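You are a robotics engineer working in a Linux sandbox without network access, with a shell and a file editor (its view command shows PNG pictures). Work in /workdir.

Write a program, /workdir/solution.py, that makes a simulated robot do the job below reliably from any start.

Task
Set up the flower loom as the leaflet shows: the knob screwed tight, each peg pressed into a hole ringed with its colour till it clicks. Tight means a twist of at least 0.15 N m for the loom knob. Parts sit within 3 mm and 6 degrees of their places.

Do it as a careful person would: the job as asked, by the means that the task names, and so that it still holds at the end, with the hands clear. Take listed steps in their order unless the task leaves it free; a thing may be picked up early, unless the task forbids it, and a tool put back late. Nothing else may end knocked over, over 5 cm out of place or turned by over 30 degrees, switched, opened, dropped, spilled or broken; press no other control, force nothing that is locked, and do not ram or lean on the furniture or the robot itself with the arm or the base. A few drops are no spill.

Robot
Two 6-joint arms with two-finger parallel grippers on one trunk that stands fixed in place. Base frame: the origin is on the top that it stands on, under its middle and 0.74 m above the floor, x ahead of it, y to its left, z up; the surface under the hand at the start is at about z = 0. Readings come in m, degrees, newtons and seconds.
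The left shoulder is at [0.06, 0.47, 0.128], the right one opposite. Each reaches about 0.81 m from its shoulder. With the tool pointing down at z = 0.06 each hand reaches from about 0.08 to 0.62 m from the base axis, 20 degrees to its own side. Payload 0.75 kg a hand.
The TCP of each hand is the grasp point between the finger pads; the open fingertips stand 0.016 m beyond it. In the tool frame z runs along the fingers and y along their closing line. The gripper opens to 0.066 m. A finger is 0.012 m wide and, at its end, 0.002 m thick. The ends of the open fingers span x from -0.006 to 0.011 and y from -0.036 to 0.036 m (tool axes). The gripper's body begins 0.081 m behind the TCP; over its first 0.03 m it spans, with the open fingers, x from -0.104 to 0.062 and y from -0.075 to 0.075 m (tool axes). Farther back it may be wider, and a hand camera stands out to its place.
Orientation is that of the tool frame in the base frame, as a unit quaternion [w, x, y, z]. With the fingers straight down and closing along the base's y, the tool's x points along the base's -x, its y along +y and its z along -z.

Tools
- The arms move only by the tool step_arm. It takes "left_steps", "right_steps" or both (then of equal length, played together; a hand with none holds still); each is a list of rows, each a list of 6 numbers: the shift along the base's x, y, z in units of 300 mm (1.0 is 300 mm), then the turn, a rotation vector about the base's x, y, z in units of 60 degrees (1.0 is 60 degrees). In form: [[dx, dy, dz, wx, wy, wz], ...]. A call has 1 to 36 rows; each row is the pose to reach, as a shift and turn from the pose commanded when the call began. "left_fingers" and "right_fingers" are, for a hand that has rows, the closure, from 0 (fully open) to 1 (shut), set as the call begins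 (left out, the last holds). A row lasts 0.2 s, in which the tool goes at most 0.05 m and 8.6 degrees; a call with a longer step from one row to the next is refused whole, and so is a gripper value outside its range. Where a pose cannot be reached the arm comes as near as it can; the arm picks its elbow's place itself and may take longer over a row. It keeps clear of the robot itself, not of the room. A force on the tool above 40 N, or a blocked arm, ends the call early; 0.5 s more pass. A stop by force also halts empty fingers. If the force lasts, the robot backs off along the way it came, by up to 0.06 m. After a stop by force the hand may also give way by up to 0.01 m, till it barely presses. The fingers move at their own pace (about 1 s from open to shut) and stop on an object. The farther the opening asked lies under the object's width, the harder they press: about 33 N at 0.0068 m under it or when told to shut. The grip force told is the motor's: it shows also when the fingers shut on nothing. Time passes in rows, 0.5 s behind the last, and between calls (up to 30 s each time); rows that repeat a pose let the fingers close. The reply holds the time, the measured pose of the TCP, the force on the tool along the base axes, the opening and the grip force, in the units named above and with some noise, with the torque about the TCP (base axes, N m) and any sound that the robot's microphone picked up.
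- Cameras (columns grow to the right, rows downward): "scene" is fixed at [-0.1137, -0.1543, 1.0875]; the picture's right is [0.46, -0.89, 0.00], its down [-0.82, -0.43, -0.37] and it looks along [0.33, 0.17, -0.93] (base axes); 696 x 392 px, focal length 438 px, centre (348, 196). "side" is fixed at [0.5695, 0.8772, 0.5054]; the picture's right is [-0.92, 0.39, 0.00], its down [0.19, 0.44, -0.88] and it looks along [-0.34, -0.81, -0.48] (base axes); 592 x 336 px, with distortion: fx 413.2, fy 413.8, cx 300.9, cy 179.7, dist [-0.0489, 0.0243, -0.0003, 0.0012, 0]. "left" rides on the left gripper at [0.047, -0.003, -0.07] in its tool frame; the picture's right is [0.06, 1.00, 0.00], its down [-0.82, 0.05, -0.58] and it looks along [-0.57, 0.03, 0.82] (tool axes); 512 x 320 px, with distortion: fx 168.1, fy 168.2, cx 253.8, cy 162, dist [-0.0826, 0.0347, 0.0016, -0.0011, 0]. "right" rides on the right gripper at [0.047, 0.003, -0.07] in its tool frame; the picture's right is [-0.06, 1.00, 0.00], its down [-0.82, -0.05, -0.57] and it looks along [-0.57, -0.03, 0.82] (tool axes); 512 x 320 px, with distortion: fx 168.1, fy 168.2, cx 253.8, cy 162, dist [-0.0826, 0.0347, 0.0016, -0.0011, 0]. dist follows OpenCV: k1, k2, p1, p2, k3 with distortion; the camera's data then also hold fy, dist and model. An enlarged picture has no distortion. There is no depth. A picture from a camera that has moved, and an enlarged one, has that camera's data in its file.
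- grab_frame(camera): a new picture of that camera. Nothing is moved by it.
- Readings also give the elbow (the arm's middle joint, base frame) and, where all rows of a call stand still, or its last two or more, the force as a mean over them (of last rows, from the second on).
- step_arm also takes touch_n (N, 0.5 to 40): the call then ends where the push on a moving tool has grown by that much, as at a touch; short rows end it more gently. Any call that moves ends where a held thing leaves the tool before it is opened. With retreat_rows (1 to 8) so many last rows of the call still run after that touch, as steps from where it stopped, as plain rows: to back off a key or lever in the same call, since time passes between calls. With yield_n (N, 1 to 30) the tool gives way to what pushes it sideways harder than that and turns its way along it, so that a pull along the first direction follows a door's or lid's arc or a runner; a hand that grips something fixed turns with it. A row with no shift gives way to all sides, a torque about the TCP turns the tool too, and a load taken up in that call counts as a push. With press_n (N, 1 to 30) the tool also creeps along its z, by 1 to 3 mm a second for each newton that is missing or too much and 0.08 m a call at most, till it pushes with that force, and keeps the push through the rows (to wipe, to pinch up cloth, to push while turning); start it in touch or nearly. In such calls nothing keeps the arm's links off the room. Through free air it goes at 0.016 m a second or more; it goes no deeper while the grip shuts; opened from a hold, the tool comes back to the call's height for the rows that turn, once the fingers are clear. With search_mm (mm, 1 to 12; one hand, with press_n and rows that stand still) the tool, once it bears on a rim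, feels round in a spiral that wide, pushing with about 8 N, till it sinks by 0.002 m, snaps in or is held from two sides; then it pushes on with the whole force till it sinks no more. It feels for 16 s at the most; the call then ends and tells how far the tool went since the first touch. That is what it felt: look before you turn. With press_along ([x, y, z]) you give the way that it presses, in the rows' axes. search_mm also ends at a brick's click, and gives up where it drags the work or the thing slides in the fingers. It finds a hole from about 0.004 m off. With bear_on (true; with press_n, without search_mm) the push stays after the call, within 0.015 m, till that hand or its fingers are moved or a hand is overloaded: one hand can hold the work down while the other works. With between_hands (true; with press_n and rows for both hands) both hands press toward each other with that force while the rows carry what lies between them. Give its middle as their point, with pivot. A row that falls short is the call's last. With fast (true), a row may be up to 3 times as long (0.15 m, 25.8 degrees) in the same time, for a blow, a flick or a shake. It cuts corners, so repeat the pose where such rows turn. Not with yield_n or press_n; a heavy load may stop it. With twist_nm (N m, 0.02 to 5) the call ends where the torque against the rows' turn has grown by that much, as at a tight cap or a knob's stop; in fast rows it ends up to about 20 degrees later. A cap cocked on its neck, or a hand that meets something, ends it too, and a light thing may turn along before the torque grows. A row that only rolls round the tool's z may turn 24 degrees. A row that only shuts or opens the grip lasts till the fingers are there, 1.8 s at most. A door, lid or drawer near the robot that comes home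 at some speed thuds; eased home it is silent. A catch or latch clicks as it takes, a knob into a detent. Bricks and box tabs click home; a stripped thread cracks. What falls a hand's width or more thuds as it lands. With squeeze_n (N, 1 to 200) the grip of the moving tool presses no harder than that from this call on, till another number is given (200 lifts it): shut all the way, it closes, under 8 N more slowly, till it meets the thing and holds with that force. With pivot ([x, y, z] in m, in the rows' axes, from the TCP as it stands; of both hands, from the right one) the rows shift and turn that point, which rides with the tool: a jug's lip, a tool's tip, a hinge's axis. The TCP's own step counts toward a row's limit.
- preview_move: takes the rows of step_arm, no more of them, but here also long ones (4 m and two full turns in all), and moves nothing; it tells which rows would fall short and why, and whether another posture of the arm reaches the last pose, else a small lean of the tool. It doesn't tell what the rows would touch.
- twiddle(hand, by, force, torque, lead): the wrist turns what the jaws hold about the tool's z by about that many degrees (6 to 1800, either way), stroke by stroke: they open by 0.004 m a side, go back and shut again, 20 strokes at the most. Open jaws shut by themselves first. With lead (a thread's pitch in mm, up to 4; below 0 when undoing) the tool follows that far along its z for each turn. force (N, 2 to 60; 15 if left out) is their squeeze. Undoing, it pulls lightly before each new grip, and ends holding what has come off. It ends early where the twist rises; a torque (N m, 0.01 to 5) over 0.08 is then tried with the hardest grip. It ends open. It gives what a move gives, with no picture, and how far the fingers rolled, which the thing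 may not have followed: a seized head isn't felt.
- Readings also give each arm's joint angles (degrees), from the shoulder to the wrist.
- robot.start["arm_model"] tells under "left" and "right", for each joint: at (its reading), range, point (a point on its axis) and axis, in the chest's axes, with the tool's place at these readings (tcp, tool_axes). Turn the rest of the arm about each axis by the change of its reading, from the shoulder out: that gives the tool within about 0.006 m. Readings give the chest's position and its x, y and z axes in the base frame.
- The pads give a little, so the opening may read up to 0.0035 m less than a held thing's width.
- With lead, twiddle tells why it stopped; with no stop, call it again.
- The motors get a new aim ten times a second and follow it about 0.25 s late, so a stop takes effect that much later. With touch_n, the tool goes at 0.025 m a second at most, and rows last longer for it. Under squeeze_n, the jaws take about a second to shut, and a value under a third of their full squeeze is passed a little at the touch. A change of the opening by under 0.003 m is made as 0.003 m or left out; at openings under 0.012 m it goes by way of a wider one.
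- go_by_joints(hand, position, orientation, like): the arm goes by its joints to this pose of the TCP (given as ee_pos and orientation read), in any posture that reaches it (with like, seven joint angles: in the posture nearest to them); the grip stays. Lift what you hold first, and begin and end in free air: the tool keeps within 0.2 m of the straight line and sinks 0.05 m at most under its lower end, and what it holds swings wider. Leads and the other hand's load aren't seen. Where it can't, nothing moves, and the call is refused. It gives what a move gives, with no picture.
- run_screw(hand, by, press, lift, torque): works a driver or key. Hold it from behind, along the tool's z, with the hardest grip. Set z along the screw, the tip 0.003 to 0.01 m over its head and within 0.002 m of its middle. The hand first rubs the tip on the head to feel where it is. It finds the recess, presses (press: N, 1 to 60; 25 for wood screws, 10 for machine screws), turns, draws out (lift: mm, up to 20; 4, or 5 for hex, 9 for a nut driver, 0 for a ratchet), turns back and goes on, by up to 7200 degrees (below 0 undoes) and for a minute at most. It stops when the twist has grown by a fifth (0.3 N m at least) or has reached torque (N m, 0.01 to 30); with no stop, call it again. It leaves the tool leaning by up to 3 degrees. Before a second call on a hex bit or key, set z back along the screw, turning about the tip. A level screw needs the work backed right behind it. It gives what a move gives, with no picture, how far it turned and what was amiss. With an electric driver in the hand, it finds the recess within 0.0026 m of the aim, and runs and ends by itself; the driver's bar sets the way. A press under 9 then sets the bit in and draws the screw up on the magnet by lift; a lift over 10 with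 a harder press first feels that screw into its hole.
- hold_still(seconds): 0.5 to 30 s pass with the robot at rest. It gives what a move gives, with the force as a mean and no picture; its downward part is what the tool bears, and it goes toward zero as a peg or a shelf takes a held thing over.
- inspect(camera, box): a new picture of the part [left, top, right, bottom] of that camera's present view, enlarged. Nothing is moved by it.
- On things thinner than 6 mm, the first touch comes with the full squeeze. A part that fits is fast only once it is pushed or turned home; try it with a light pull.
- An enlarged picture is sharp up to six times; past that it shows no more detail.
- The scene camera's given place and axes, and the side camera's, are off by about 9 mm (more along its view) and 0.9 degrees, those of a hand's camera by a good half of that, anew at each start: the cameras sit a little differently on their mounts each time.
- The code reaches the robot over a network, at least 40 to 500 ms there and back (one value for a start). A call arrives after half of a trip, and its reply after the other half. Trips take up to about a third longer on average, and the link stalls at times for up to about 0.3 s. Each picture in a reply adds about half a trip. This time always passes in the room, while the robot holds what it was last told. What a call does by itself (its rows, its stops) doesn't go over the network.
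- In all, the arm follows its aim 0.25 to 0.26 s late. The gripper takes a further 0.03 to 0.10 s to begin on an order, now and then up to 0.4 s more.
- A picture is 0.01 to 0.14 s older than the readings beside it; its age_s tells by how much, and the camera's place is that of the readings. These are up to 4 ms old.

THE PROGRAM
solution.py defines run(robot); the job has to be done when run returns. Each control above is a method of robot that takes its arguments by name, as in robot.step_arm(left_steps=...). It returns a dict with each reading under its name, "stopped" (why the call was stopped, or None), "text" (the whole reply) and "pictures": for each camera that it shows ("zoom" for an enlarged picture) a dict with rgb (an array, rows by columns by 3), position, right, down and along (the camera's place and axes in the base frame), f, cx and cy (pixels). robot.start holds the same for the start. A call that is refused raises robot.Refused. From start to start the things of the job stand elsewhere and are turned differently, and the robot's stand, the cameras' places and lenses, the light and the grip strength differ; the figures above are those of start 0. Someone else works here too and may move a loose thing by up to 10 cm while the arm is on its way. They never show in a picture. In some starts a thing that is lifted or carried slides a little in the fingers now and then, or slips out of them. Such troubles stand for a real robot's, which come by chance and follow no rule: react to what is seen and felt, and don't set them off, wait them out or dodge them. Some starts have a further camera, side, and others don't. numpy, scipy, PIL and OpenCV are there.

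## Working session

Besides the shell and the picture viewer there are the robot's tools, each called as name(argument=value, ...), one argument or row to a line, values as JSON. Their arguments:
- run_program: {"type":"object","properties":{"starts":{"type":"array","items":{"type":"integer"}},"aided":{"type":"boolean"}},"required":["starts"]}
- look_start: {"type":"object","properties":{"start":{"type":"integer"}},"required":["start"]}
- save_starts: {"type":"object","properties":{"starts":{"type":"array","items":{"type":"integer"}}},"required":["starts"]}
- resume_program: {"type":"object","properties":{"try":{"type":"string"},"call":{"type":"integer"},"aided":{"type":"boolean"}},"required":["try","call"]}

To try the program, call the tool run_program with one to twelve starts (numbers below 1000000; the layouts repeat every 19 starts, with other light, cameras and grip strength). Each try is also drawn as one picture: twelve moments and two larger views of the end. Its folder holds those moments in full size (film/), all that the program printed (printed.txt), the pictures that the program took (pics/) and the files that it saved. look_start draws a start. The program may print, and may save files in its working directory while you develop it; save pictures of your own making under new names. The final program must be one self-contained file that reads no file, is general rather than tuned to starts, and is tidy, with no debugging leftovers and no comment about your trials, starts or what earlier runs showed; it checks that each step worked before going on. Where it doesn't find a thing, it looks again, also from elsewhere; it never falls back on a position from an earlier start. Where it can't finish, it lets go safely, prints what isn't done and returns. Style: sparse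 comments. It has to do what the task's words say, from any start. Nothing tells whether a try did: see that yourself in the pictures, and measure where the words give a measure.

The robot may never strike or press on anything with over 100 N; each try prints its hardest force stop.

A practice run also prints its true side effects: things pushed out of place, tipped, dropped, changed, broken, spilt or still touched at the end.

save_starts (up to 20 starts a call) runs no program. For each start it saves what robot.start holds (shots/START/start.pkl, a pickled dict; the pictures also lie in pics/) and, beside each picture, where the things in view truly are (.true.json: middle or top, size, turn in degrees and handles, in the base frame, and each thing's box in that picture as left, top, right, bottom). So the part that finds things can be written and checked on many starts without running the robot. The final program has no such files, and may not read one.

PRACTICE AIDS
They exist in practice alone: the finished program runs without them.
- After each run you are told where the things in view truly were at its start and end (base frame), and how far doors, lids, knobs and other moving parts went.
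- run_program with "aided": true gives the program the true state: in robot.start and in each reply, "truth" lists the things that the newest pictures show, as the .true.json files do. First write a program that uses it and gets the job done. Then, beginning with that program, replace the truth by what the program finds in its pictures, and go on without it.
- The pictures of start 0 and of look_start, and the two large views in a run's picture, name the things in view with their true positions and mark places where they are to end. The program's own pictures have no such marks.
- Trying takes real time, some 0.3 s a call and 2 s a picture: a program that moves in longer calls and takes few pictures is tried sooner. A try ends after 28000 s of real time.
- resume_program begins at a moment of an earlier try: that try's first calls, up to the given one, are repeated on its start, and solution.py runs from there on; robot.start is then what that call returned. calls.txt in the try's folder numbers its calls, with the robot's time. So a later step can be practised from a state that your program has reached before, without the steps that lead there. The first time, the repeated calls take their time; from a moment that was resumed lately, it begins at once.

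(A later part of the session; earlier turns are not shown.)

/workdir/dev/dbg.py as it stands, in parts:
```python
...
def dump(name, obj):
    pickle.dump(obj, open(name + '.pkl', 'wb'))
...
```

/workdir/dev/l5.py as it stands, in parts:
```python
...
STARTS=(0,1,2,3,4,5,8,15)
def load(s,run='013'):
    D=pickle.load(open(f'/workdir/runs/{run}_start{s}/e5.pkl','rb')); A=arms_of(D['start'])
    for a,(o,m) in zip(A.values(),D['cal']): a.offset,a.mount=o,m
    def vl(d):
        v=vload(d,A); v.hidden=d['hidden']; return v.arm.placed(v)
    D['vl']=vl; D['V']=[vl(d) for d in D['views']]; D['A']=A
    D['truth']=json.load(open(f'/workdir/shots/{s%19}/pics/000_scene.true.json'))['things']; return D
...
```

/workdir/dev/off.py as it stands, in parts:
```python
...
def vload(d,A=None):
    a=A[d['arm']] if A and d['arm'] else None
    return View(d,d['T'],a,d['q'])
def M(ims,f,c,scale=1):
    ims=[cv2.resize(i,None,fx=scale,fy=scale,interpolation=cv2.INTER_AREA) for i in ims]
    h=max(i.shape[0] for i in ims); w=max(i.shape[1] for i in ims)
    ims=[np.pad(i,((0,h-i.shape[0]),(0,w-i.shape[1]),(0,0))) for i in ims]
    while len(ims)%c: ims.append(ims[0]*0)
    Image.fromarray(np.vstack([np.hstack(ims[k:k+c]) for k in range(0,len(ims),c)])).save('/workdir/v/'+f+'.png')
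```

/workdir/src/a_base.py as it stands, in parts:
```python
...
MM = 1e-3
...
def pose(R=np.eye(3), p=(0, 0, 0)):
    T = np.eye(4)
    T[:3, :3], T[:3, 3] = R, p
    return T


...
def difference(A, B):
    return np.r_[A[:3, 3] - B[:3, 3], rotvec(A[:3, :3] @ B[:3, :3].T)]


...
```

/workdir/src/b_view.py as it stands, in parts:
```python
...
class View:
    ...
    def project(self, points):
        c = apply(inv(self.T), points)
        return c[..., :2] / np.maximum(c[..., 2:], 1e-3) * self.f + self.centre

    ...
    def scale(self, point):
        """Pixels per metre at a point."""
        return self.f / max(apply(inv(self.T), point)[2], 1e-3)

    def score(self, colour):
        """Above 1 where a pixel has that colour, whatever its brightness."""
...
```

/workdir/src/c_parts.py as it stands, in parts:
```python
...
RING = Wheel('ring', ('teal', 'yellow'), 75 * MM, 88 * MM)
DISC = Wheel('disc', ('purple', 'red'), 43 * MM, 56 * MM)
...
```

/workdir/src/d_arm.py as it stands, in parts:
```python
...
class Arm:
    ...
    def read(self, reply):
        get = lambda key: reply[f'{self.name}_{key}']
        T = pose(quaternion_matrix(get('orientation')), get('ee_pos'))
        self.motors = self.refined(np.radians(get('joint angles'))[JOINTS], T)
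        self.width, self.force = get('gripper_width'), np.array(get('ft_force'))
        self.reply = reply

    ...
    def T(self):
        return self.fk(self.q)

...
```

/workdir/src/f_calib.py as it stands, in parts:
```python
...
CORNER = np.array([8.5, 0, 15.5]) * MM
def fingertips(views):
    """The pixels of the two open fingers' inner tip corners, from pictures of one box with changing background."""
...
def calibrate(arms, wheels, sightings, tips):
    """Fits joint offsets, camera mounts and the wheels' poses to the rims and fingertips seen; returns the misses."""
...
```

```bash
cd /workdir; cat src/e_room.py src/f_calib.py src/h_job.py
```

```text
# ---------------------------------------------------------------- obstacles and paths

class Block:
    """A box, or with `bore` a tube along z, given by its middle and half sizes."""

    def __init__(self, T, half, bore=None):
        self.back, self.half, self.bore = inv(T), np.array(half), bore
        self.middle, self.size = T[:3, 3], dist(half, 0)

    def gaps(self, points):
        d = np.abs(apply(self.back, points))
        if self.bore is None:
            d -= self.half
        else:
            out = np.hypot(d[:, 0], d[:, 1])
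            d = np.c_[np.maximum(out - self.half[0], self.bore - out if self.bore else -1), d[:, 2] - self.half[1]]
        return dist(np.maximum(d, 0), 0) + np.minimum(d.max(1), 0)


def tube(T, radius, low, high, bore=0.):
    return Block(T @ flat(0, 0, (low + high) / 2, 0), (radius, (high - low) / 2), bore)


def box(T, low, high):
    return Block(T @ pose(p=np.add(low, high) / 2), np.subtract(high, low) / 2)


def peg_blocks(T):
    return [tube(T, 6 * MM, 0, 8 * MM), tube(T, 4.5 * MM, 0, 48 * MM), tube(T, 6 * MM, 34 * MM, 38 * MM)]


def clearance(balls, blocks):
    middle = balls[:, :3].mean(0)
    reach = (dist(balls[:, :3], middle) + balls[:, 3]).max() + .04
    near = [b for b in blocks if dist(b.middle, middle) < reach + b.size]
    return min([(b.gaps(balls[:, :3]) - balls[:, 3]).min() for b in near] + [.04])


def thinned(balls):
    return balls[(balls[:, 3] > 5 * MM) | (np.arange(len(balls)) % 7 == 0)]


def between(a, b):
    return (cdist(a[:, :3], b[:, :3]) - a[:, 3:] - b[:, 3]).min()


def leg_is_free(arm, a, b, blocks, other, margin):
    n = int(np.abs(b - a)[:5].sum() / (3 * DEG) + abs(b - a)[5] / (8 * DEG)) + 2
    for part in np.array_split(np.linspace(a, b, n + 1)[1:], max(1, n // 6)):
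        balls = np.vstack([thinned(arm.balls(q)) for q in part])
        if clearance(balls, blocks) < margin or between(balls, other) < margin + 5 * MM:
            return False
    return True


def route(arm, q, blocks, other):
    """Postures that lead clear of everything from where the arm is to q, or None."""
    start, other = arm.goal, thinned(other.balls(other.q))
    ends = np.vstack([thinned(arm.balls(p)) for p in (start, q)])
    margin = min(.02, .8 * min(clearance(ends, blocks), between(ends, other) - 5 * MM) - MM)

    def raised(p, height):
        T = arm.fk(p)
        out = T[:3, 3] - arm.shoulder
        inward = -unit(out * [1, 1, 0]) * np.clip(dist(out[:2], 0) - .42, 0, .1) * height / .1
        return arm.ik(shifted(T, UP * height + inward), margin=2 * DEG)

    def detours():
        for a, b in ((0, 0), (.05, 0), (0, .05), (.05, .05), (.11, .11)):
            yield [raised(start, a)] * (a > 0) + [raised(q, b)] * (b > 0)
        rng = np.random.default_rng(0)
        for k in range(250):
            middle = start + (q - start) * rng.uniform(.2, .8) + rng.normal(size=6) * [12, 12, 12, 10, 10, 25] * DEG * (1 + k / 100)
            middle = arm.ik(shifted(arm.fk(middle), UP * .05))
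            yield [raised(start, .04)] * (k % 2) + [middle] + [raised(q, .04)] * (k // 2 % 2)

    for vias in detours():
        path = [start, *vias, q]
        if all(p is not None for p in vias) and all(leg_is_free(arm, a, b, blocks, other, margin) for a, b in zip(path, path[1:])):
            return path[1:]
    return None


# ---------------------------------------------------------------- calibration

CORNER = np.array([8.5, 0, 15.5]) * MM


def fingertips(views):
    """The pixels of the two open fingers' inner tip corners, from pictures of one box with changing background."""
    view = views[0]
    lightest = np.max([v.score('light') / np.percentile(v.score('light'), 75) for v in views], 0)
    dark = np.percentile(lightest[-view.size[1] // 4:], 25)
    mask = cv2.morphologyEx((lightest < (dark + np.median(lightest[:view.size[1] // 4])) / 2).astype(np.uint8), cv2.MORPH_OPEN, np.ones((3, 3)))
    count, labels, stats, _ = cv2.connectedComponentsWithStats(mask)
    corners = []
    for side in (-1, 1):
        low = labels[-3, :view.size[0] // 2] if side < 0 else labels[-3, view.size[0] // 2:]
        if not low.any():
            return None
        rows, columns = np.nonzero(labels == np.bincount(low[low > 0]).argmax())
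        k = (rows + side * columns * .8).argmin()
        corners.append((columns[k], rows[k]))
    return np.array(corners, float)


def calibrate(arms, wheels, sightings, tips):
    """Fits joint offsets, camera mounts and the wheels' poses to the rims and fingertips seen; returns the misses."""
    start = dict(wheels)
    give = np.r_[np.tile([.05] * 6 + [5 * MM] * 3 + [.008] * 3, len(arms)), np.tile([.03, .03, 3 * MM, .03, .03, .1], len(wheels))]

    def misses(x):
        parts = iter(np.split(x, len(x) // 6))
        for arm in arms:
            arm.offset, mount = next(parts), next(parts)
            arm.mount = nudged(arm.given_mount, mount)
        for wheel in wheels:
            wheels[wheel] = nudged(start[wheel], next(parts))
        out = [wheel.misses(wheels[wheel], view.arm.placed(view), index, px) for wheel, view, index, px in sightings]
        for view, width, px in tips:
            view.T = view.arm.mount
            out.append(((view.project(CORNER + np.outer([-.5, .5], [0, width, 0])) - px) / view.scale(CORNER) / MM).ravel())
        return out

    x = np.zeros(len(give))
    for loss, scale in (('soft_l1', 1), ('cauchy', .5)):
        x = least_squares(lambda x: np.r_[np.concatenate(misses(x)), .2 * x / give], x, x_scale=give, loss=loss,
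                          f_scale=scale, max_nfev=40).x
    return np.array([np.median(np.abs(m)) for m in misses(x)[:len(sightings)]])


# ---------------------------------------------------------------- the job

class Job:
    def __init__(self, robot):
        self.robot = robot
        self.arms = [Arm(robot, name) for name in ('left', 'right')]
        self.wheels = {}
        self.views = []

    def other(self, arm):
        return self.arms[arm is self.arms[0]]

    def nearest(self, point):
        return min(self.arms, key=lambda arm: dist(point[:2], arm.shoulder[:2]))

    def obstacles(self):
        I = np.eye(4)
        blocks = [box(I, (-1, -1, -.1), (1, 1, 0)), box(I, (.7, -1, 0), (1, 1, 1)), box(I, (-1, -1, 0), (1, -.63, 1)),
                  box(I, (.5, -1, .52), (1, 1, 1)), tube(I, .045, 0, 1)]
        blocks += [tube(flat(*arm.shoulder[:2], 0, 0), .06, 0, .15) for arm in self.arms]
        blocks += [box(I, (-.2, -.6, 0), (.7, .6, .08)), box(pose(rot([0, -55 * DEG, 0]), (.48, 0, 0)), (0, -.3, -.2), (.4, .3, 0))]
        return blocks

    def move(self, arm, T, **options):
        q = arm.ik(T, margin=2 * DEG)
        if arm.adrift:
            arm.anchor()
        path = None if q is None else route(arm, arm.polished(q, T), self.obstacles(), self.other(arm))
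        if path is None:
            raise Failed(f'no way for the {arm.name} hand to {np.round(T[:3, 3], 3)}')
        arm.bias = arm.bias * 0
        if arm.follow(path, **options)['stopped']:
            raise Failed(f'the {arm.name} arm was stopped on its way')

    def park(self, arm, **options):
        self.move(arm, pose(DOWN, (.24, .36 * arm.side, .2)), **options)

    def fits(self, arm, T, margin, blocks):
        """The posture for a pose, if it is within reach and clear."""
        q = arm.ik(T)
        if q is None:
            return None
        balls, other = thinned(arm.balls(q)), self.other(arm)
        return q if clearance(balls, blocks) > margin and between(balls, thinned(other.balls(other.q))) > .04 else None

    def survey(self, arm):
        """Pictures of the arm's half of the table, and of its fingertips against changing ground."""
        views, tips = [], []
        for x, y, yaw in ((.1, .22, -25), (.18, .34, 15), (.29, .25, -10), (.4, .33, 10), (.5, .27, -10)):
            self.move(arm, pose(rot(UP * yaw * DEG * arm.side) @ DOWN, (x, y * arm.side, .24)), opening=OPEN, rest=3)
            views += [arm.look(box=(left, 0, left + .45, .45)) for left in (.11, .44)]
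            tips.append(arm.look(box=(.32, .25, .68, .61)))
        return views, tips

    def orbit(self, arm, wheel):
        """Sightings of a wheel from well spread postures."""
        sightings, blocks = [], self.obstacles()
        facing = np.arctan2(*(self.wheels[wheel][:3, 3] - arm.shoulder)[1::-1])
        for k, yaw in enumerate(np.linspace(-105, 105, 10) * DEG):
            middle = self.wheels[wheel][:3, 3]
            for swing, distance in itertools.product(np.array([0, 1, -1, 2, -2, 3]) * .9, (.28, .24) if k % 2 else (.21, .25)):
                T = arm.viewpoint(middle, rot(polar(24 * DEG, k * 2.4 + swing)) @ rot(UP * (facing + yaw)) @ DOWN, distance)
                if self.fits(arm, T, .025, blocks) is not None:
                    sightings += self.sight(arm, wheel, T)
                    break
        return sightings

    def sight(self, arm, wheel, T):
        self.move(arm, T, rest=4)
        W = self.wheels[wheel]
        view = arm.look(W[:3, 3], wheel.radius + .025)
        found = wheel.match(view, W[2, 3], yaw_of(W))
        return [(wheel, view, *found[1:])] if found else []

    def prepare(self):
        for arm in self.arms:
            self.park(arm)
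        tips, sightings, self.raw = [], [], []
        for arm in self.arms:
            views, close = self.survey(arm)
            self.views += views
            self.raw.append(close)
            px = fingertips(close)
            if px is not None:
                tips.append((close[0], arm.width, px))
            self.park(arm)
        for wheel in (RING, DISC):
            found = [m for m in (wheel.match(view, .02) for view in self.views) if m]
            self.wheels[wheel] = max(found, key=lambda m: len(m[1]))[0]
        for arm in self.arms:
            own, far = sorted(self.wheels, key=lambda w: dist(self.wheels[w][:3, 3], arm.shoulder))
            sightings += self.orbit(arm, own)
            middle, blocks = self.wheels[far][:3, 3], self.obstacles()
            facing = np.arctan2(*(middle - arm.shoulder)[1::-1])
            for yaw in (-40 * DEG, 40 * DEG):
                for tilt, distance in itertools.product((30, 40), (.3, .36, .42)):
                    T = arm.viewpoint(middle, rot(UP * facing) @ rot([0, -tilt * DEG, 0]) @ rot(UP * yaw) @ DOWN, distance)
                    if self.fits(arm, T, .025, blocks) is not None:
                        sightings += self.sight(arm, far, T)
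                        break
            self.park(arm)
        self.sightings, self.tips = sightings, tips
        self.misses = calibrate(self.arms, self.wheels, sightings, tips)
```

```bash
cd /workdir; cat dev/dbg.py dev/e3.py dev/e5.py dev/off.py dev/l5.py dev/fake.py
```

```text
import pickle, time, os, json
from PIL import Image
np.set_printoptions(suppress=True, linewidth=200, precision=1)
_LOG = None
def log(*a):
    global _LOG
    if _LOG is None: _LOG = open('log.txt', 'w')
    print(*a, file=_LOG, flush=True)
def dump(name, obj):
    pickle.dump(obj, open(name + '.pkl', 'wb'))
def vdump(v):
    return dict(rgb=v.rgb, f=v.f, cx=v.centre[0], cy=v.centre[1], T=v.T, q=v.q, arm=v.arm.name if v.arm else None, hidden=v.hidden)
def aim_pose(arm, target, R, d, ahead=12):
    ray = R @ np.array([-np.sin(ahead*DEG), 0, np.cos(ahead*DEG)])
    return pose(R, target - ray*d - R @ arm.mount[:3, 3])
def blob(v, col, p):
    n, l, st, c = cv2.connectedComponentsWithStats(v.mask(col)); return (l == 1+st[1:, 4].argmax()).astype('u1')
def show(tag, T): log(tag, PEG.middle(T)*1e3, np.round(T[:3, 2], 3).tolist())
def run(robot):
    A = {h: Arm(robot, h) for h in ('left', 'right')}; L, R = A['left'], A['right']
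    for h, (o, m) in pickle.load(open('/workdir/dev/cal0.pkl', 'rb')).items(): A[h].offset, A[h].mount = o, m
    I = np.eye(4)
    room = [box(I, (-1, -1, -.1), (1, 1, 0)), tube(I, .04, 0, 1), box(flat(.303, .005, 0, -107*DEG), (-.1, -.1, 0), (.1, .1, .075)), box(I, (.2, .2, 0), (.53, .42, .02)), box(I, (.2, -.38, 0), (.53, -.18, .036))]
    def move(a, T):
        q = a.ik(T); p = route(a, a.polished(q, T), room, R if a is L else L); a.follow(p); log(a.name, 'moved', len(p), (a.T[:3,3]-T[:3,3])*1e3, np.degrees(a.q-q), a.reply['stopped'])
    def settle(a, T, **k):
        t = a.reply['t']; ok = a.settle(T, **k); log(a.name, 'settle', ok, (apply(inv(T)@a.T, TIP)-TIP)*1e3, round(a.reply['t']-t, 1))
    for a in A.values(): a.anchor(); move(a, pose(DOWN, [.28, .3*a.side, .2]))
    c = np.array([.135, .197, .006]); O = []
    move(L, aim_pose(L, c, rot(UP*-82*DEG)@DOWN, .15)); v = L.look(c, .035); O.append(v.outline(blob(v, 'purple', c)))
    P = min((PEG.fit(PEG.at(c, polar(s, 0.)), O) for s in (1, -1)), key=lambda r: r[1])[0]; show('peg', P)
    def grasp(P):
        Rm = axes(-P[:3, 2], -UP); return pose(Rm, apply(P, UP*25*MM) - UP*4.5*MM - Rm@TIP)
    L.fingers(.022); move(L, shifted(grasp(P), UP*.04)); v = L.look(c, .035); O.append(v.outline(blob(v, 'purple', c)))
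    P, cost = PEG.fit(P, O); show(f'peg {cost:.2f}', P); G = grasp(P)
    L.line(shifted(G, UP*.014)); settle(L, shifted(G, UP*.014)); L.line(G, .04); log('down', (L.T[:3,3]-G[:3,3])*1e3)
    L.fingers(0); log('closed', L.width, L.reply['left_finger_force'], (L.T[:3,3]-G[:3,3])*1e3); held = inv(L.T)@P; show('expected', held)
    L.line(shifted(G, UP*.06)); v = L.look(PEG.middle(L.T@held), .03); P, cost = PEG.fit(L.T@held, [v.outline(blob(v, 'purple', c))], give=(MM*2, .1)); held = inv(L.T)@P; show(f'held {cost:.2f}', held)
    def taker(P, phi, x):
        Rm = axes(x, P[:3, 2])@rot([0, -phi, 0]); return pose(Rm, apply(P, UP*13*MM)-Rm@TIP)
    best = None; phi = 15*DEG
    for x, y, z, az, el, sp in itertools.product((.2, .3), (.1, .17), (.13, .16), range(0, 181, 20), (15, 30, 45), range(-60, 61, 20)):
        a = polar(np.cos(el*DEG), az*DEG, -np.sin(el*DEG)); Rm = rot(a*sp*DEG)@axes(UP, a); T1 = pose(axes(-a, -Rm[:, 0]), [x, y, z]); q1 = L.ik(T1)
        if q1 is None: continue
        T2 = taker(T1@held, phi, T1[:3, 2]); q2 = R.ik(T2); q3 = R.ik(shifted(T2, -T2[:3, 2]*.04))
        if q2 is None or q3 is None or min(q2[4], q3[4], q1[4]) < 35*DEG or clearance(np.vstack([L.balls(q1), R.balls(q2), R.balls(q3)]), room) < .02: continue
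        cst = np.abs(q1-L.q).max()+np.abs(q2-R.q)[:5].max()+5*z-3*y
        if best is None or cst < best[0]: best = cst, T1, T2, (x, y, z, az, el, sp)
    _, T1, T2, b = best; log(b)
    move(L, T1); R.fingers(.022); move(R, shifted(T2, -T2[:3, 2]*.04))
    P = L.T@held; show('giver says', P); v = R.look(PEG.middle(P), .035); P, cost = PEG.fit(P, [v.outline(blob(v, 'purple', c))], give=(10*MM, .1)); show(f'taker says {cost:.2f}', P)
    T2 = taker(P, phi, L.T[:3, 2]); R.line(shifted(T2, -T2[:3, 2]*.018)); settle(R, shifted(T2, -T2[:3, 2]*.018)); R.line(T2, .04); log('in', (apply(inv(T2)@R.T, TIP)-TIP)*1e3, R.reply['text'][:300])
    R.look(PEG.middle(P), .035); robot.grab_frame(camera='side'); L.look(PEG.middle(P), .05)
    R.fingers(0); log('closed', R.width, R.reply['right_finger_force']); held = inv(R.T)@P; show('expected', held)
    L.fingers(.022); L.line(shifted(L.T, -L.T[:3, 2]*.04)); R.fingers(0); log(R.width)
    v = R.look(PEG.middle(R.T@held), .03); P, cost = PEG.fit(R.T@held, [v.outline(blob(v, 'purple', c))], give=(MM*2, .1)); held = inv(R.T)@P; show(f'held {cost:.2f}', held)
    move(L, pose(DOWN, [.28, .3, .2]))
    W = flat(.397, -.217, .02, 7.5*DEG); k = 4; hole = apply(W, DISC.holes[k])
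    def over(hole, h): return pose(axes([0, -1, 0], -UP), hole+UP*(h+.048))@pose(axes(held[:3, :3].T@[1, 0, 0], UP).T)@inv(held)
    move(R, over(hole, .04)); v = R.look(hole, .06); W = DISC.match(v, .02, 7.5*DEG); log(W); hole = apply(W[0], DISC.holes[k])
    v = R.look(PEG.middle(R.T@held), .03); P, cost = PEG.fit(R.T@held, [v.outline(blob(v, 'purple', c))], give=(MM*2, .1)); held = inv(R.T)@P; show(f'held {cost:.2f}', held)
    R.line(over(hole, .005)); settle(R, over(hole, .005), point=apply(held, UP*.048), across=.5*MM); R.look(hole, .03)
    for h in (0, -3, -6, -9, -12, -15, -18, -22, -26, -30, -35):
        R.line(over(hole, h*MM), .02); txt = R.reply['text']
        log(h, (apply(R.T@held, UP*.048)-hole)*1e3, R.force, R.width, R.reply['stopped'], [l for l in txt.split('\n') if not l.startswith(('left', 'right', 'chest', 't:'))], {k: R.reply[k] for k in R.reply if 'sound' in k})
        if h in (-6, -12, -18, -26): R.look(hole, .03)
        if R.reply['stopped'] or 'click' in txt: break
    R.line(R.T, .03); R.fingers(.022); R.look(hole, .03); R.line(shifted(R.T, UP*.05)); R.look(hole, .05)
def run(robot):
    J = Job(robot)
    try:
        J.prepare()
        log(J.misses.round(2).tolist())
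        for a in J.arms: log(np.degrees(a.offset), difference(a.mount, a.given_mount)*1e3)
        extra = []
        for a in J.arms:
            for y, t in ((.13, 25),):
                J.move(a, pose(rot([-t*DEG*a.side, 0, 0])@rot(UP*-90*DEG*a.side)@DOWN, [.3, y*a.side, .25]), rest=3); extra.append(a.look(box=(.15, 0, .85, .7)))
            J.park(a)
        J.views += extra
    finally:
        sc = robot.grab_frame(camera='scene')['pictures']['scene']
        dump('e5', dict(start=robot.start, views=[vdump(v) for v in J.views], raw=[[vdump(v) for v in r] for r in J.raw], scene=sc, wheels={w.name: T for w, T in J.wheels.items()},
             sight=[(w.name, vdump(v), i, p) for w, v, i, p in getattr(J, 'sightings', [])], cal=[(a.offset, a.mount) for a in J.arms], width=[a.width for a in J.arms]))
import sys,glob,pickle,types
src=''.join(open(f).read() for f in sorted(glob.glob('/workdir/src/*.py')))
exec(compile(src,'/workdir/solution.py','exec'),globals())
from PIL import Image
np.set_printoptions(suppress=True,linewidth=200,precision=2)
def arms_of(start):
    r=types.SimpleNamespace(start=start); return {h:Arm(r,h) for h in('left','right')}
def vload(d,A=None):
    a=A[d['arm']] if A and d['arm'] else None
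    return View(d,d['T'],a,d['q'])
def M(ims,f,c,scale=1):
    ims=[cv2.resize(i,None,fx=scale,fy=scale,interpolation=cv2.INTER_AREA) for i in ims]
    h=max(i.shape[0] for i in ims); w=max(i.shape[1] for i in ims)
    ims=[np.pad(i,((0,h-i.shape[0]),(0,w-i.shape[1]),(0,0))) for i in ims]
    while len(ims)%c: ims.append(ims[0]*0)
    Image.fromarray(np.vstack([np.hstack(ims[k:k+c]) for k in range(0,len(ims),c)])).save('/workdir/v/'+f+'.png')
from off import *
import json
STARTS=(0,1,2,3,4,5,8,15)
def load(s,run='013'):
    D=pickle.load(open(f'/workdir/runs/{run}_start{s}/e5.pkl','rb')); A=arms_of(D['start'])
    for a,(o,m) in zip(A.values(),D['cal']): a.offset,a.mount=o,m
    def vl(d):
        v=vload(d,A); v.hidden=d['hidden']; return v.arm.placed(v)
    D['vl']=vl; D['V']=[vl(d) for d in D['views']]; D['A']=A
    D['truth']=json.load(open(f'/workdir/shots/{s%19}/pics/000_scene.true.json'))['things']; return D
def ortho(V,z,x=(-.05,.7),y=(-.62,.62),c=.002):
    X,Y=np.meshgrid(np.arange(x[1],x[0],-c),np.arange(y[1],y[0],-c),indexing='ij'); P=np.stack([X,Y,X*0+z],-1); out=np.zeros(X.shape+(3,),'u1'); best=np.zeros(X.shape)
    for v in V:
        m=v.project(P).astype('f4'); ok=v.shows(P)&(cv2.remap(v.hidden,m[...,0],m[...,1],0)==0); w=ok*(v.T[2,3]/dist(P,v.T[:3,3])); im=cv2.remap(v.rgb,m[...,0],m[...,1],1); k=w>best; out[k]=im[k]; best[k]=w[k]
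    return out
if __name__=='__main__':
    ims=[]
    for s in STARTS:
        D=load(s); t={k['name'][5:]:k for k in D['truth']}
        print(s,open(f'/workdir/runs/013_start{s}/log.txt').readline().strip().replace(' ','').replace('0.','.'))
        for n,T in D['wheels'].items(): print('   ',n,(T[:3,3]-np.r_[t[n]['centre'][:2],.02])*1e3,round(np.degrees(tilt_of(T)),1),t[n]['tilt'],end='')
        print()
        for h,r,w in zip(D['A'],D['raw'],D['width']):
            vs=[vload(d,D['A']) for d in r]; px=fingertips(vs); v=vs[0]; a=D['A'][h]; v.T=a.mount
            print('   ',h,np.degrees(a.offset).round(1),difference(a.mount,a.given_mount)[:3]*1e3,None if px is None else ((v.project(CORNER+np.outer([-.5,.5],[0,w,0]))-px)/v.scale(CORNER)*1e3).ravel())
        ims.append(ortho(D['V'],.006))
    M(ims,'a',3)
# kinematic stand-in for the robot, to catch errors before a real try
from off import *
class Fake:
    class Refused(Exception): pass
    def __init__(s,n=0):
        s.start=pickle.load(open(f'/workdir/shots/{n}/start.pkl','rb')); s.A={h:Arm(s,h) for h in('left','right')}; s.T={h:a.fk(a.zero) for h,a in s.A.items()}; s.w=dict(left=OPEN,right=OPEN); s.t=0; s.n=0
    def reply(s):
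        r=dict(t=s.t,stopped=None,text=''); s.n+=1
        for h,a in s.A.items():
            q=a.ik(s.T[h],margin=0); q=a.polished(q,s.T[h]); q=q+a.sag(q); T=a.fk(q)
            r.update({h+'_orientation':quaternion(T),h+'_ee_pos':T[:3,3],h+'_joint angles':np.degrees(np.insert(q,2,0)),h+'_gripper_width':s.w[h],h+'_ft_force':[0,0,0]}); a.motors=q
        return r
    def go_by_joints(s,hand,position,orientation): s.T[hand]=pose(quaternion_matrix(orientation),position); return s.reply()
    def step_arm(s,**k):
        for h in s.A:
            if h+'_steps' in k:
                rows=np.array(k[h+'_steps'])*np.repeat([.3,60*DEG],3); P=[s.T[h]]+[nudged(s.T[h],r) for r in rows]; d=np.array([difference(b,a) for a,b in zip(P,P[1:])])
                assert dist(d[:,:3],0).max()<.05 and dist(d[:,3:],0).max()<8.6*DEG,d
                s.T[h]=P[-1]; s.t+=.2*len(rows)+.7
                if h+'_fingers' in k: s.w[h]=OPEN*(1-k[h+'_fingers'])
        return s.reply()
    def inspect(s,camera,box):
        a=s.A[camera]; C=a.T@a.given_mount; return dict(pictures=dict(zoom=dict(a.lens,position=C[:3,3],right=C[:3,0],along=C[:3,2])))
if __name__=='__main__':
    F=Fake(); J=Job(F)
    for a in J.arms: J.park(a)
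    for a in J.arms: J.survey(a); J.park(a)
    for xy in ((.5,.4),(.36,.26),(.5,.2)):
        J.wheels={RING:flat(*xy,.02,0)}; n=[]; J.sight=lambda a,w,T:(J.move(a,T),n.append(1),[])[2]; J.orbit(J.arms[0],RING); print(len(n),F.t)
```

View /workdir/v/a.png

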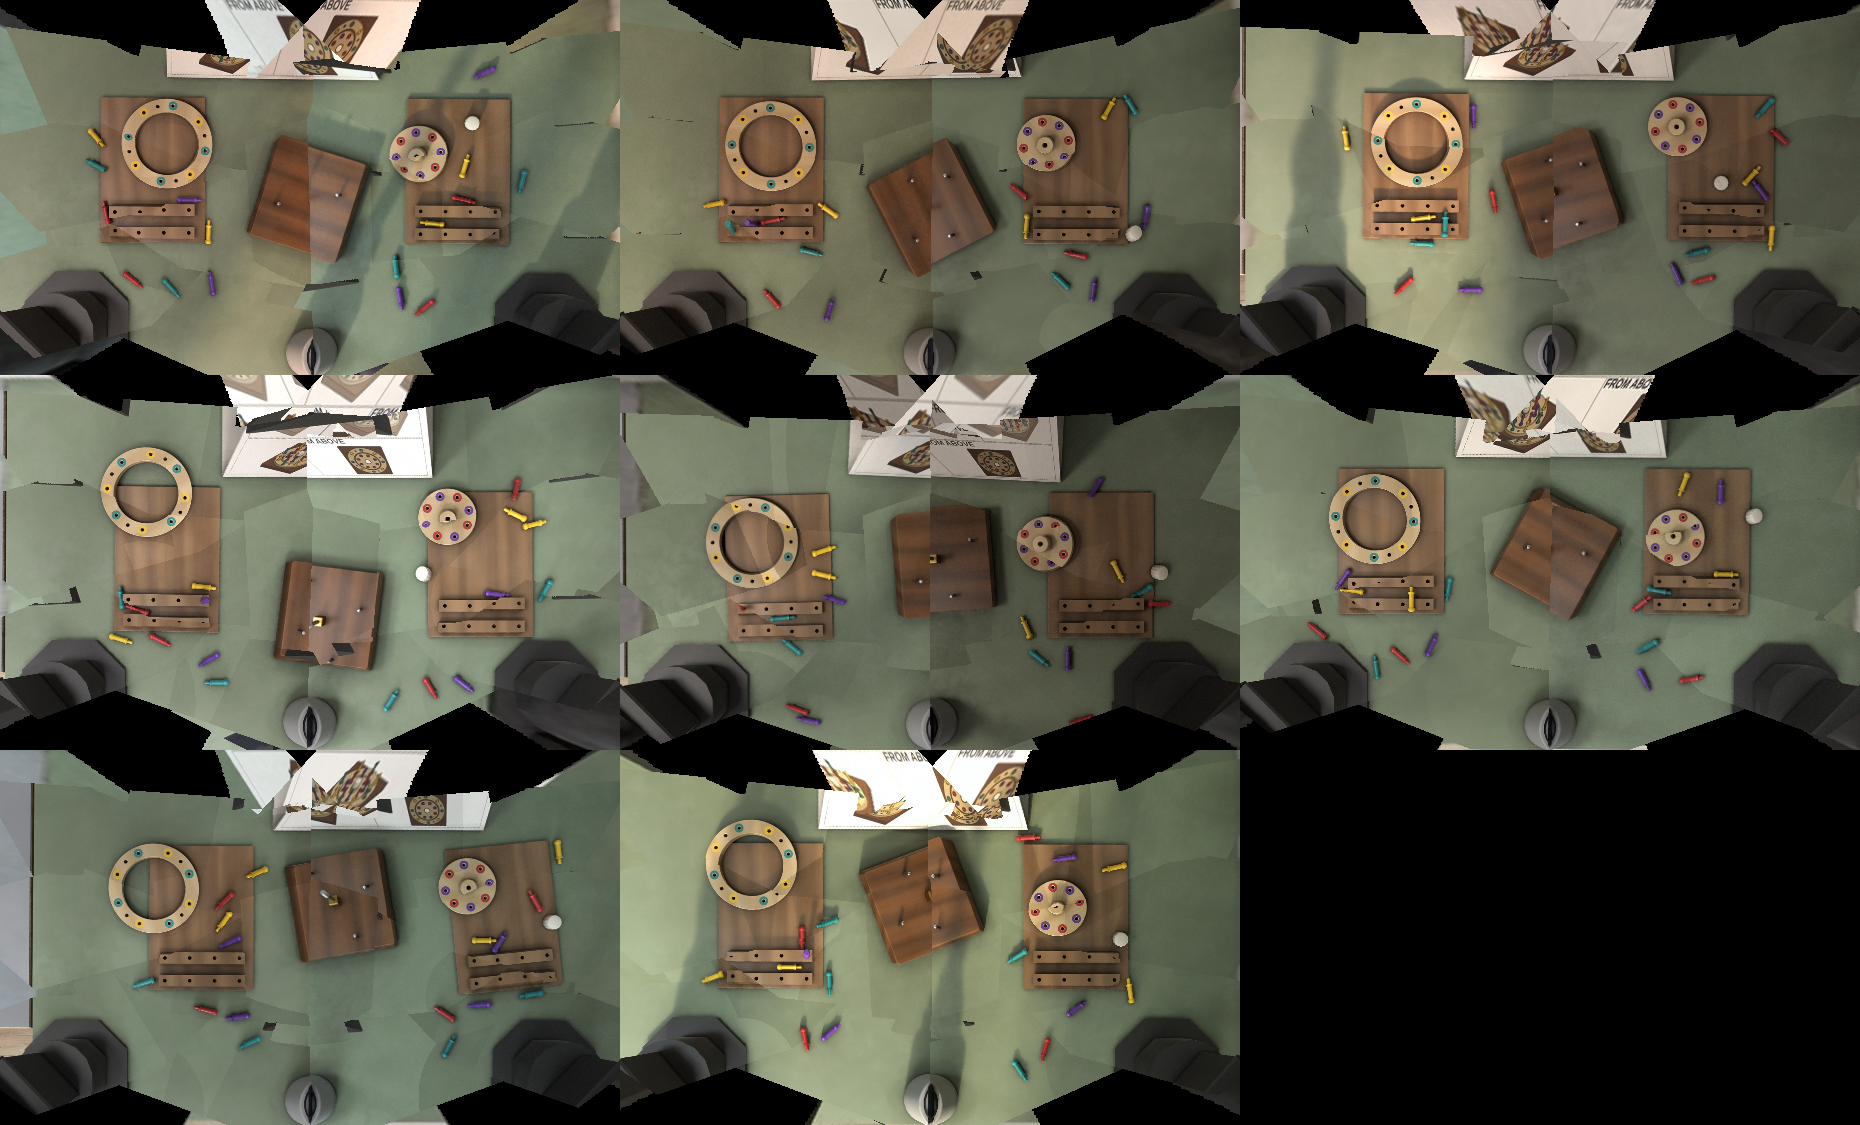

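```bash
cd /workdir; python3 -c "
import json
t=json.load(open('shots/0/pics/000_scene.true.json'))
print(t.keys())
for k in t['things']: print(k)
"; ls shots; ls shots/0/pics; cat runs/013_start0/calls.txt | head -20
```

```text
dict_keys(['time_s', 'things'])
{'name': 'loom base', 'centre': [0.306, 0.009, 0.035], 'size': [0.196, 0.196, 0.07], 'yaw': -107.0, 'tilt': 0, 'foot_top_z': [0.0, 0.07], 'box': [322, 141, 426, 239]}
{'name': 'loom ring', 'centre': [0.418, 0.292, 0.013], 'size': [0.176, 0.176, 0.014], 'yaw': 171.0, 'tilt': 0, 'foot_top_z': [0.006, 0.02], 'box': [272, 93, 334, 142]}
{'name': 'loom disc', 'centre': [0.4, -0.213, 0.021], 'size': [0.112, 0.112, 0.03], 'yaw': -15.0, 'tilt': 0, 'foot_top_z': [0.006, 0.036], 'box': [443, 176, 486, 217]}
{'name': 'loom knob', 'centre': [0.462, -0.316, 0.016], 'size': [0.028, 0.028, 0.02], 'yaw': 44.0, 'tilt': 0, 'foot_top_z': [0.006, 0.026], 'box': [510, 188, 517, 197]}
{'name': 'loom peg', 'centre': [0.174, -0.169, 0.006], 'size': [0.012, 0.012, 0.048], 'yaw': 8.0, 'tilt': 90, 'foot_top_z': [0.0, 0.012], 'box': [408, 255, 416, 273]}
{'name': 'loom peg', 'centre': [0.428, 0.431, 0.01], 'size': [0.012, 0.012, 0.048], 'yaw': -56.0, 'tilt': 101, 'foot_top_z': [-0.003, 0.022], 'box': [261, 85, 266, 98]}
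{'name': 'loom peg', 'centre': [0.13, 0.282, 0.006], 'size': [0.012, 0.012, 0.048], 'yaw': -138.0, 'tilt': 90, 'foot_top_z': [0.0, 0.012], 'box': [248, 190, 254, 207]}
{'name': 'loom peg', 'centre': [0.377, -0.304, 0.012], 'size': [0.012, 0.012, 0.048], 'yaw': -106.0, 'tilt': 90, 'foot_top_z': [0.005, 0.019], 'box': [487, 218, 495, 227]}
{'name': 'loom peg', 'centre': [0.375, 0.434, 0.009], 'size': [0.012, 0.012, 0.048], 'yaw': 58.0, 'tilt': 78, 'foot_top_z': [-0.002, 0.02], 'box': [249, 100, 259, 112]}
{'name': 'loom peg', 'centre': [0.261, -0.24, 0.012], 'size': [0.012, 0.012, 0.048], 'yaw': -6.0, 'tilt': 90, 'foot_top_z': [0.005, 0.019], 'box': [445, 241, 462, 253]}
{'name': 'loom peg', 'centre': [0.347, -0.419, 0.006], 'size': [0.012, 0.012, 0.048], 'yaw': 77.0, 'tilt': 90, 'foot_top_z': [-0.002, 0.014]}
{'name': 'loom peg', 'centre': [0.242, 0.208, 0.006], 'size': [0.012, 0.012, 0.048], 'yaw': -2.0, 'tilt': 90, 'foot_top_z': [0.0, 0.012], 'box': [291, 169, 302, 185]}
{'name': 'loom peg', 'centre': [0.139, 0.202, 0.006], 'size': [0.012, 0.012, 0.048], 'yaw': 10.0, 'tilt': 90, 'foot_top_z': [0.0, 0.012], 'box': [274, 201, 283, 218]}
{'name': 'loom peg', 'centre': [0.31, -0.303, 0.012], 'size': [0.012, 0.012, 0.048], 'yaw': -13.0, 'tilt': 90, 'foot_top_z': [0.004, 0.02], 'box': [475, 234, 492, 248]}
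{'name': 'loom peg', 'centre': [0.305, 0.246, 0.012], 'size': [0.012, 0.012, 0.048], 'yaw': -180.0, 'tilt': 90, 'foot_top_z': [0.005, 0.019], 'box': [288, 146, 304, 156]}
{'name': 'loom peg', 'centre': [0.091, -0.227, 0.006], 'size': [0.012, 0.012, 0.048], 'yaw': 129.0, 'tilt': 90, 'foot_top_z': [0.0, 0.012], 'box': [410, 301, 430, 308]}
0
1
10
11
12
13
14
15
16
17
18
2
3
4
5
6
7
8
9
000_left.json
000_left.png
000_left.true.json
000_right.json
000_right.png
000_right.true.json
000_scene.json
000_scene.png
000_scene.true.json
000_side.json
000_side.png
000_side.true.json
1 0.8 s go_by_joints
2 3.4 s step_arm
3 4.2 s go_by_joints
4 7.2 s step_arm
5 9.9 s step_arm
6 10.0 s inspect
7 10.1 s inspect
8 10.2 s inspect
9 12.8 s step_arm
10 12.8 s inspect
11 12.9 s inspect
12 13.0 s inspect
13 15.4 s step_arm
14 15.5 s inspect
15 15.6 s inspect
16 15.7 s inspect
17 18.1 s step_arm
18 18.1 s inspect
19 18.2 s inspect
20 18.3 s inspect
```

```bash
cd /workdir/dev; cat > t3.py <<'E'
from l5 import *
ims=[]
for s in STARTS:
    D=load(s)
    for h,r,w in zip(D['A'],D['raw'],D['width']):
        vs=[vload(d,D['A']) for d in r]; px=fingertips(vs)
        L=np.max([v.score('light') / np.percentile(v.score('light'), 75) for v in vs], 0)
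        im=np.dstack([np.clip(L*200,0,255).astype('u1')]*3).copy()
        if px is not None:
            for p in px: cv2.circle(im,tuple(int(k) for k in p),5,(255,0,0),1)
        ims.append(im)
print(im.shape)
M(ims,'a',4,.75)
E
python3 t3.py
```

```text
(320, 512, 3)
```

View /workdir/v/a.png

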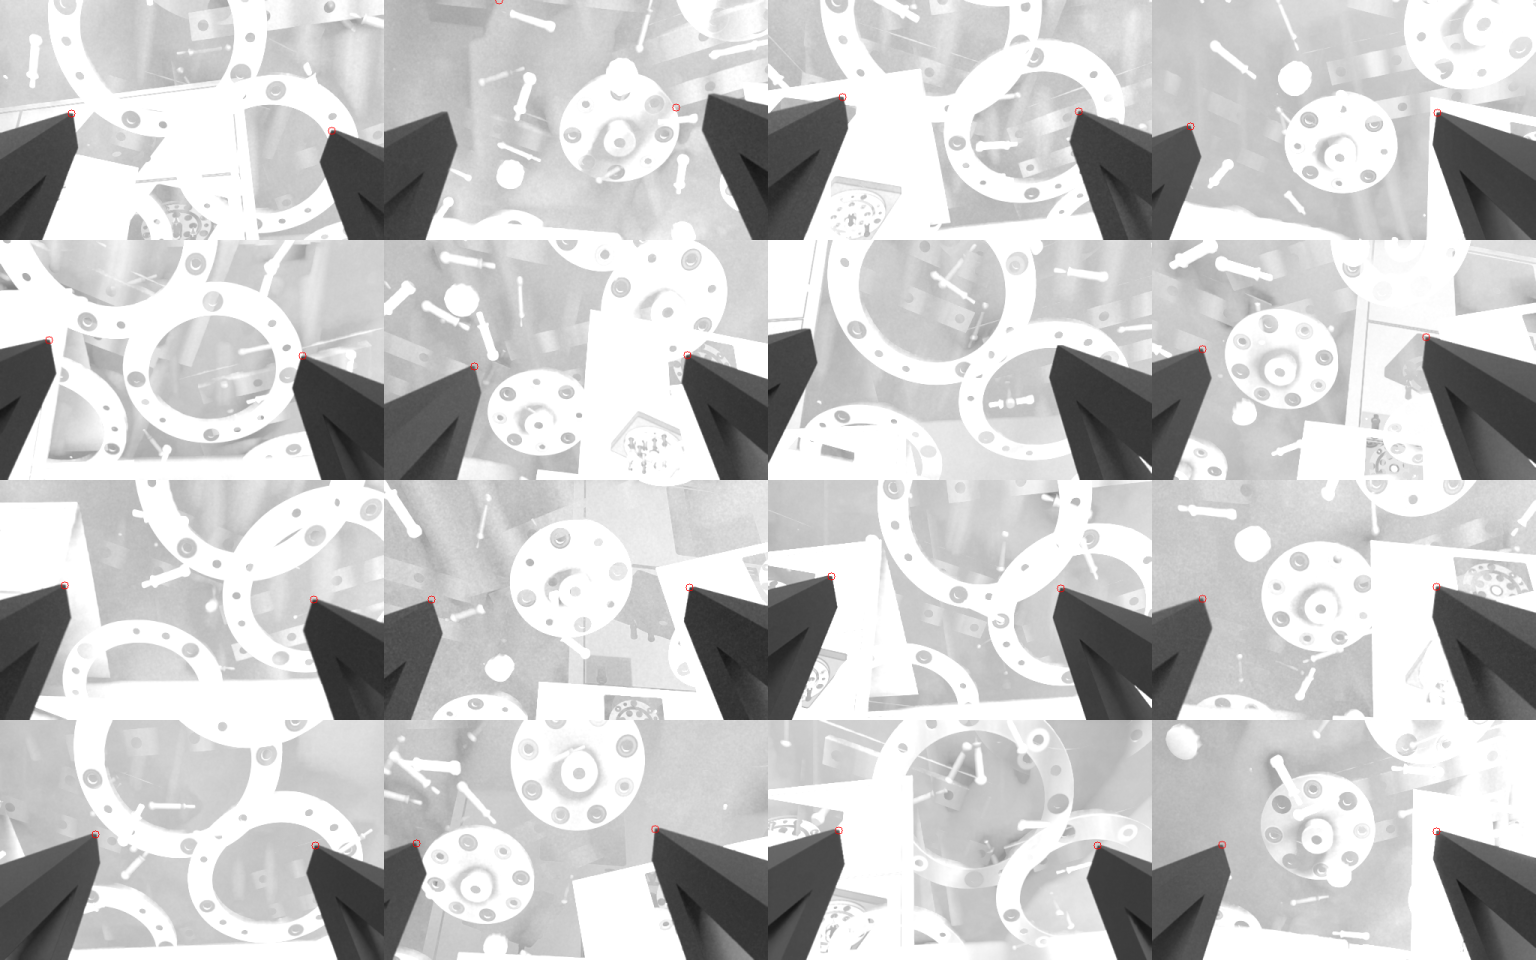

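```bash
cd /workdir; python3 - <<'E'
s=open('src/f_calib.py').read()
a=s.index('def fingertips'); b=s.index('def calibrate')
s=s[:a]+'''def fingertips(views):
    """The pixels of the two open fingers' inner tip corners, from pictures of one box with changing background."""
    lightest = np.max([v.score('light') / np.percentile(v.score('light'), 75) for v in views], 0)
    mask = cv2.morphologyEx((lightest < .56).astype(np.uint8), cv2.MORPH_OPEN, np.ones((3, 3)))
    count, labels, stats, middles = cv2.connectedComponentsWithStats(mask)
    if count < 3:
        return None
    corners = []
    for side, label in zip((-1, 1), sorted(1 + np.argsort(stats[1:, 4])[-2:], key=lambda k: middles[k, 0])):
        rows, columns = np.nonzero(labels == label)
        k = (rows + side * columns * .8).argmin()
        corners.append((columns[k], rows[k]))
    return np.array(corners, float)


'''+s[b:]
s=s.replace("[.03, .03, 3 * MM, .03, .03, .1]","[.03, .03, ZG * MM, .03, .03, .1]")
open('src/f_calib.py','w').write(s)
E
cd dev; cat > t4.py <<'E'
from l5 import *
import off
for s in STARTS:
    D=load(s); t={k['name'][5:]:k for k in D['truth']}; A=D['A']
    tips=[]
    for h,r,w in zip(A,D['raw'],D['width']):
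        vs=[vload(d,A) for d in r]; tips.append((vs[0],w,fingertips(vs)))
    W={'ring':RING,'disc':DISC}
    S=[(W[n],D['vl'](v),i,p) for n,v,i,p in D['sight']]
    for zg in (3,.1):
        off.ZG=zg
        wheels={W[n]:pose(T[:3,:3],[*T[:2,3],.0198]) for n,T in D['wheels'].items()}
        m=calibrate(list(A.values()),wheels,S,tips)
        print(s,zg,'res %.2f %.2f'%(m.mean(),m.max()),*[(T[:3,3]-np.r_[t[w.name]['centre'][:2],.02]).round(4)*1e3 for w,T in wheels.items()],*[np.degrees(a.offset).round(1) for a in A.values()])
    for (v,w,px),a in zip(tips,A.values()):
        v.T=a.mount; print('      ',((v.project(CORNER+np.outer([-.5,.5],[0,w,0]))-px)/v.scale(CORNER)*1e3).ravel().round(1),(difference(a.mount,a.given_mount)[:3]*1e3).round(1),end='')
    print()
    D2=pickle.load(open(f'/workdir/runs/013_start{s}/e5.pkl','rb')); D2['cal']=[(a.offset,a.mount) for a in A.values()]; D2['wheels']={w.name:T for w,T in wheels.items()}
    pickle.dump(D2,open(f'/workdir/runs/013_start{s}/e5.pkl','wb'))
E
time python3 t4.py
```

```text
0 3 res 0.09 0.18 [-4.6 -4.7 -1.6] [-6.6 -5.4 -2.8] [-1.4 -0.1  0.   4.7  1.1 -3.7] [-0.3  0.2  0.6 -1.5  1.7  0.8]
0 0.1 res 0.09 0.20 [-4.6 -4.6 -0.3] [-6.4 -5.4 -0.2] [-1.4 -0.3  0.1  4.7  1.1 -3.8] [-0.3 -0.3  0.7 -1.5  1.7  0.7]
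       [-0.2  0.2  0.8  0. ] [-0.5 -3.9  9.6]       [-0.4  0.1 -0.5  0.3] [-4.2 -1.7  6.5]
1 3 res 0.10 0.18 [-4.8 -1.3  0.1] [-7.7 -0.7 -0.4] [ 0.6  0.3 -0.5 -1.1  1.9  0.1] [ 0.8 -0.1  0.4 -2.4  1.3 -4.5]
1 0.1 res 0.10 0.20 [-4.8 -1.4 -0.1] [-7.7 -0.6 -0.2] [ 0.6  0.3 -0.5 -1.1  1.9  0.1] [ 0.8 -0.2  0.4 -2.4  1.3 -4.5]
       [-0.2 -0.5  0.3 -0.4] [-0.3 -0.7 -1.8]       [-0.2  0.2 -0.2  0.3] [0.4 6.4 4.4]
2 3 res 0.10 0.30 [ 2.6 -1.3  3.6] [-1.1 -1.8  3.6] [ 0.8 -0.2 -0.4 -1.3 -0.5  4.8] [-0.8 -0.6 -0.   1.2  1.3 -4.9]
2 0.1 res 0.10 0.31 [ 2.7 -1.3  3.4] [-1.1 -1.8  3.4] [ 0.8 -0.2 -0.4 -1.3 -0.5  4.8] [-0.8 -0.5 -0.   1.1  1.3 -4.9]
       [-0.3 -0.3 -0.3 -0.5] [-2.1  3.3  4.1]       [-0.6 -0.5 -0.2 -0.7] [10.1 -3.3 -9.2]
3 3 res 0.09 0.26 [8.5 0.4 0. ] [5.8 0.4 0.7] [ 0.4  0.1 -0.3 -1.1 -2.3  2.5] [ 0.7 -0.2  0.1 -1.6 -1.8 -2.7]
3 0.1 res 0.09 0.26 [ 8.4  0.4 -0.2] [ 5.8  0.3 -0.2] [ 0.5  0.2 -0.3 -1.1 -2.3  2.5] [ 0.7 -0.   0.1 -1.6 -1.8 -2.7]
       [-0.5  0.2 -0.2  0.1] [-3.8  6.   1.3]       [-0.1 -0.4  0.3 -0.9] [ 0.6  6.7 -6.8]
4 3 res 0.10 0.19 [-0.4  0.2 -0.1] [ 5.8 -1.2 -0.6] [-2.  -0.2 -0.   4.4  0.5  1.5] [-1.4  0.2 -0.6  2.5 -0.1  0.7]
4 0.1 res 0.10 0.18 [-0.4  0.2 -0.1] [ 5.8 -1.1 -0.2] [-2.  -0.2  0.   4.4  0.4  1.5] [-1.4  0.1 -0.6  2.5 -0.1  0.7]
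       [-0.   0.1  0.3  0. ] [-0.3 -0.7  4.2]       [-1.4 -0.6 -0.6 -0.7] [-2.8  2.5  7.2]
5 3 res 0.10 0.16 [ 1.8 -2.3  3. ] [ 1.6 -2.5  2.2] [-0.6 -0.8  0.2  2.3 -0.4 -0.6] [-1.4 -0.5  0.   2.   0.4  0.9]
5 0.1 res 0.10 0.17 [ 1.8 -2.4  2. ] [ 1.4 -2.6 -0.2] [-0.6 -0.6  0.2  2.3 -0.4 -0.5] [-1.4 -0.1 -0.   2.   0.4  0.9]
       [-0.6 -0.7  0.1 -0.6] [ 1.   2.  -4.3]       [-0.4 -0.5  0.  -0.5] [ 0.4  7.  -1.7]
8 3 res 0.09 0.19 [-1.8 -4.8 -2. ] [-2.   3.6 -2.4] [-0.3 -0.1  0.4  2.2 -0.5  1.1] [-0.3  0.1  0.2  1.6 -0.   0.6]
8 0.1 res 0.10 0.23 [-1.7 -4.8 -0.2] [-1.9  3.8 -0.2] [-0.3 -0.4  0.5  2.2 -0.5  1.1] [-0.3 -0.3  0.3  1.6  0.   0.8]
       [ 0.4 -0.1  0.8 -0.1] [ 5.9 -5.6 -5.6]       [-1.   0.  -0.4  0.1] [0.2 8.7 1.5]
15 3 res 0.08 0.14 [ 3.8 -1.2  0.4] [ 1.3 -0.6  1.7] [ 0.6 -0.  -0.  -1.2 -1.2  1.3] [ 0.9  0.1 -0.5 -2.4 -0.  -2.1]
15 0.1 res 0.08 0.15 [ 3.7 -1.3 -0.3] [ 1.2 -0.8 -0.1] [ 0.6  0.1 -0.1 -1.2 -1.2  1.4] [ 0.9  0.4 -0.5 -2.4 -0.1 -2.1]
       [ 0.2 -0.4  0.6 -0.7] [-1.7 -3.   7.7]       [-0.4  0.  -0.1  0.2] [ 6.   2.7 -8.7]
real	0m49.512s
user	1m19.699s
sys	0m0.439s
```

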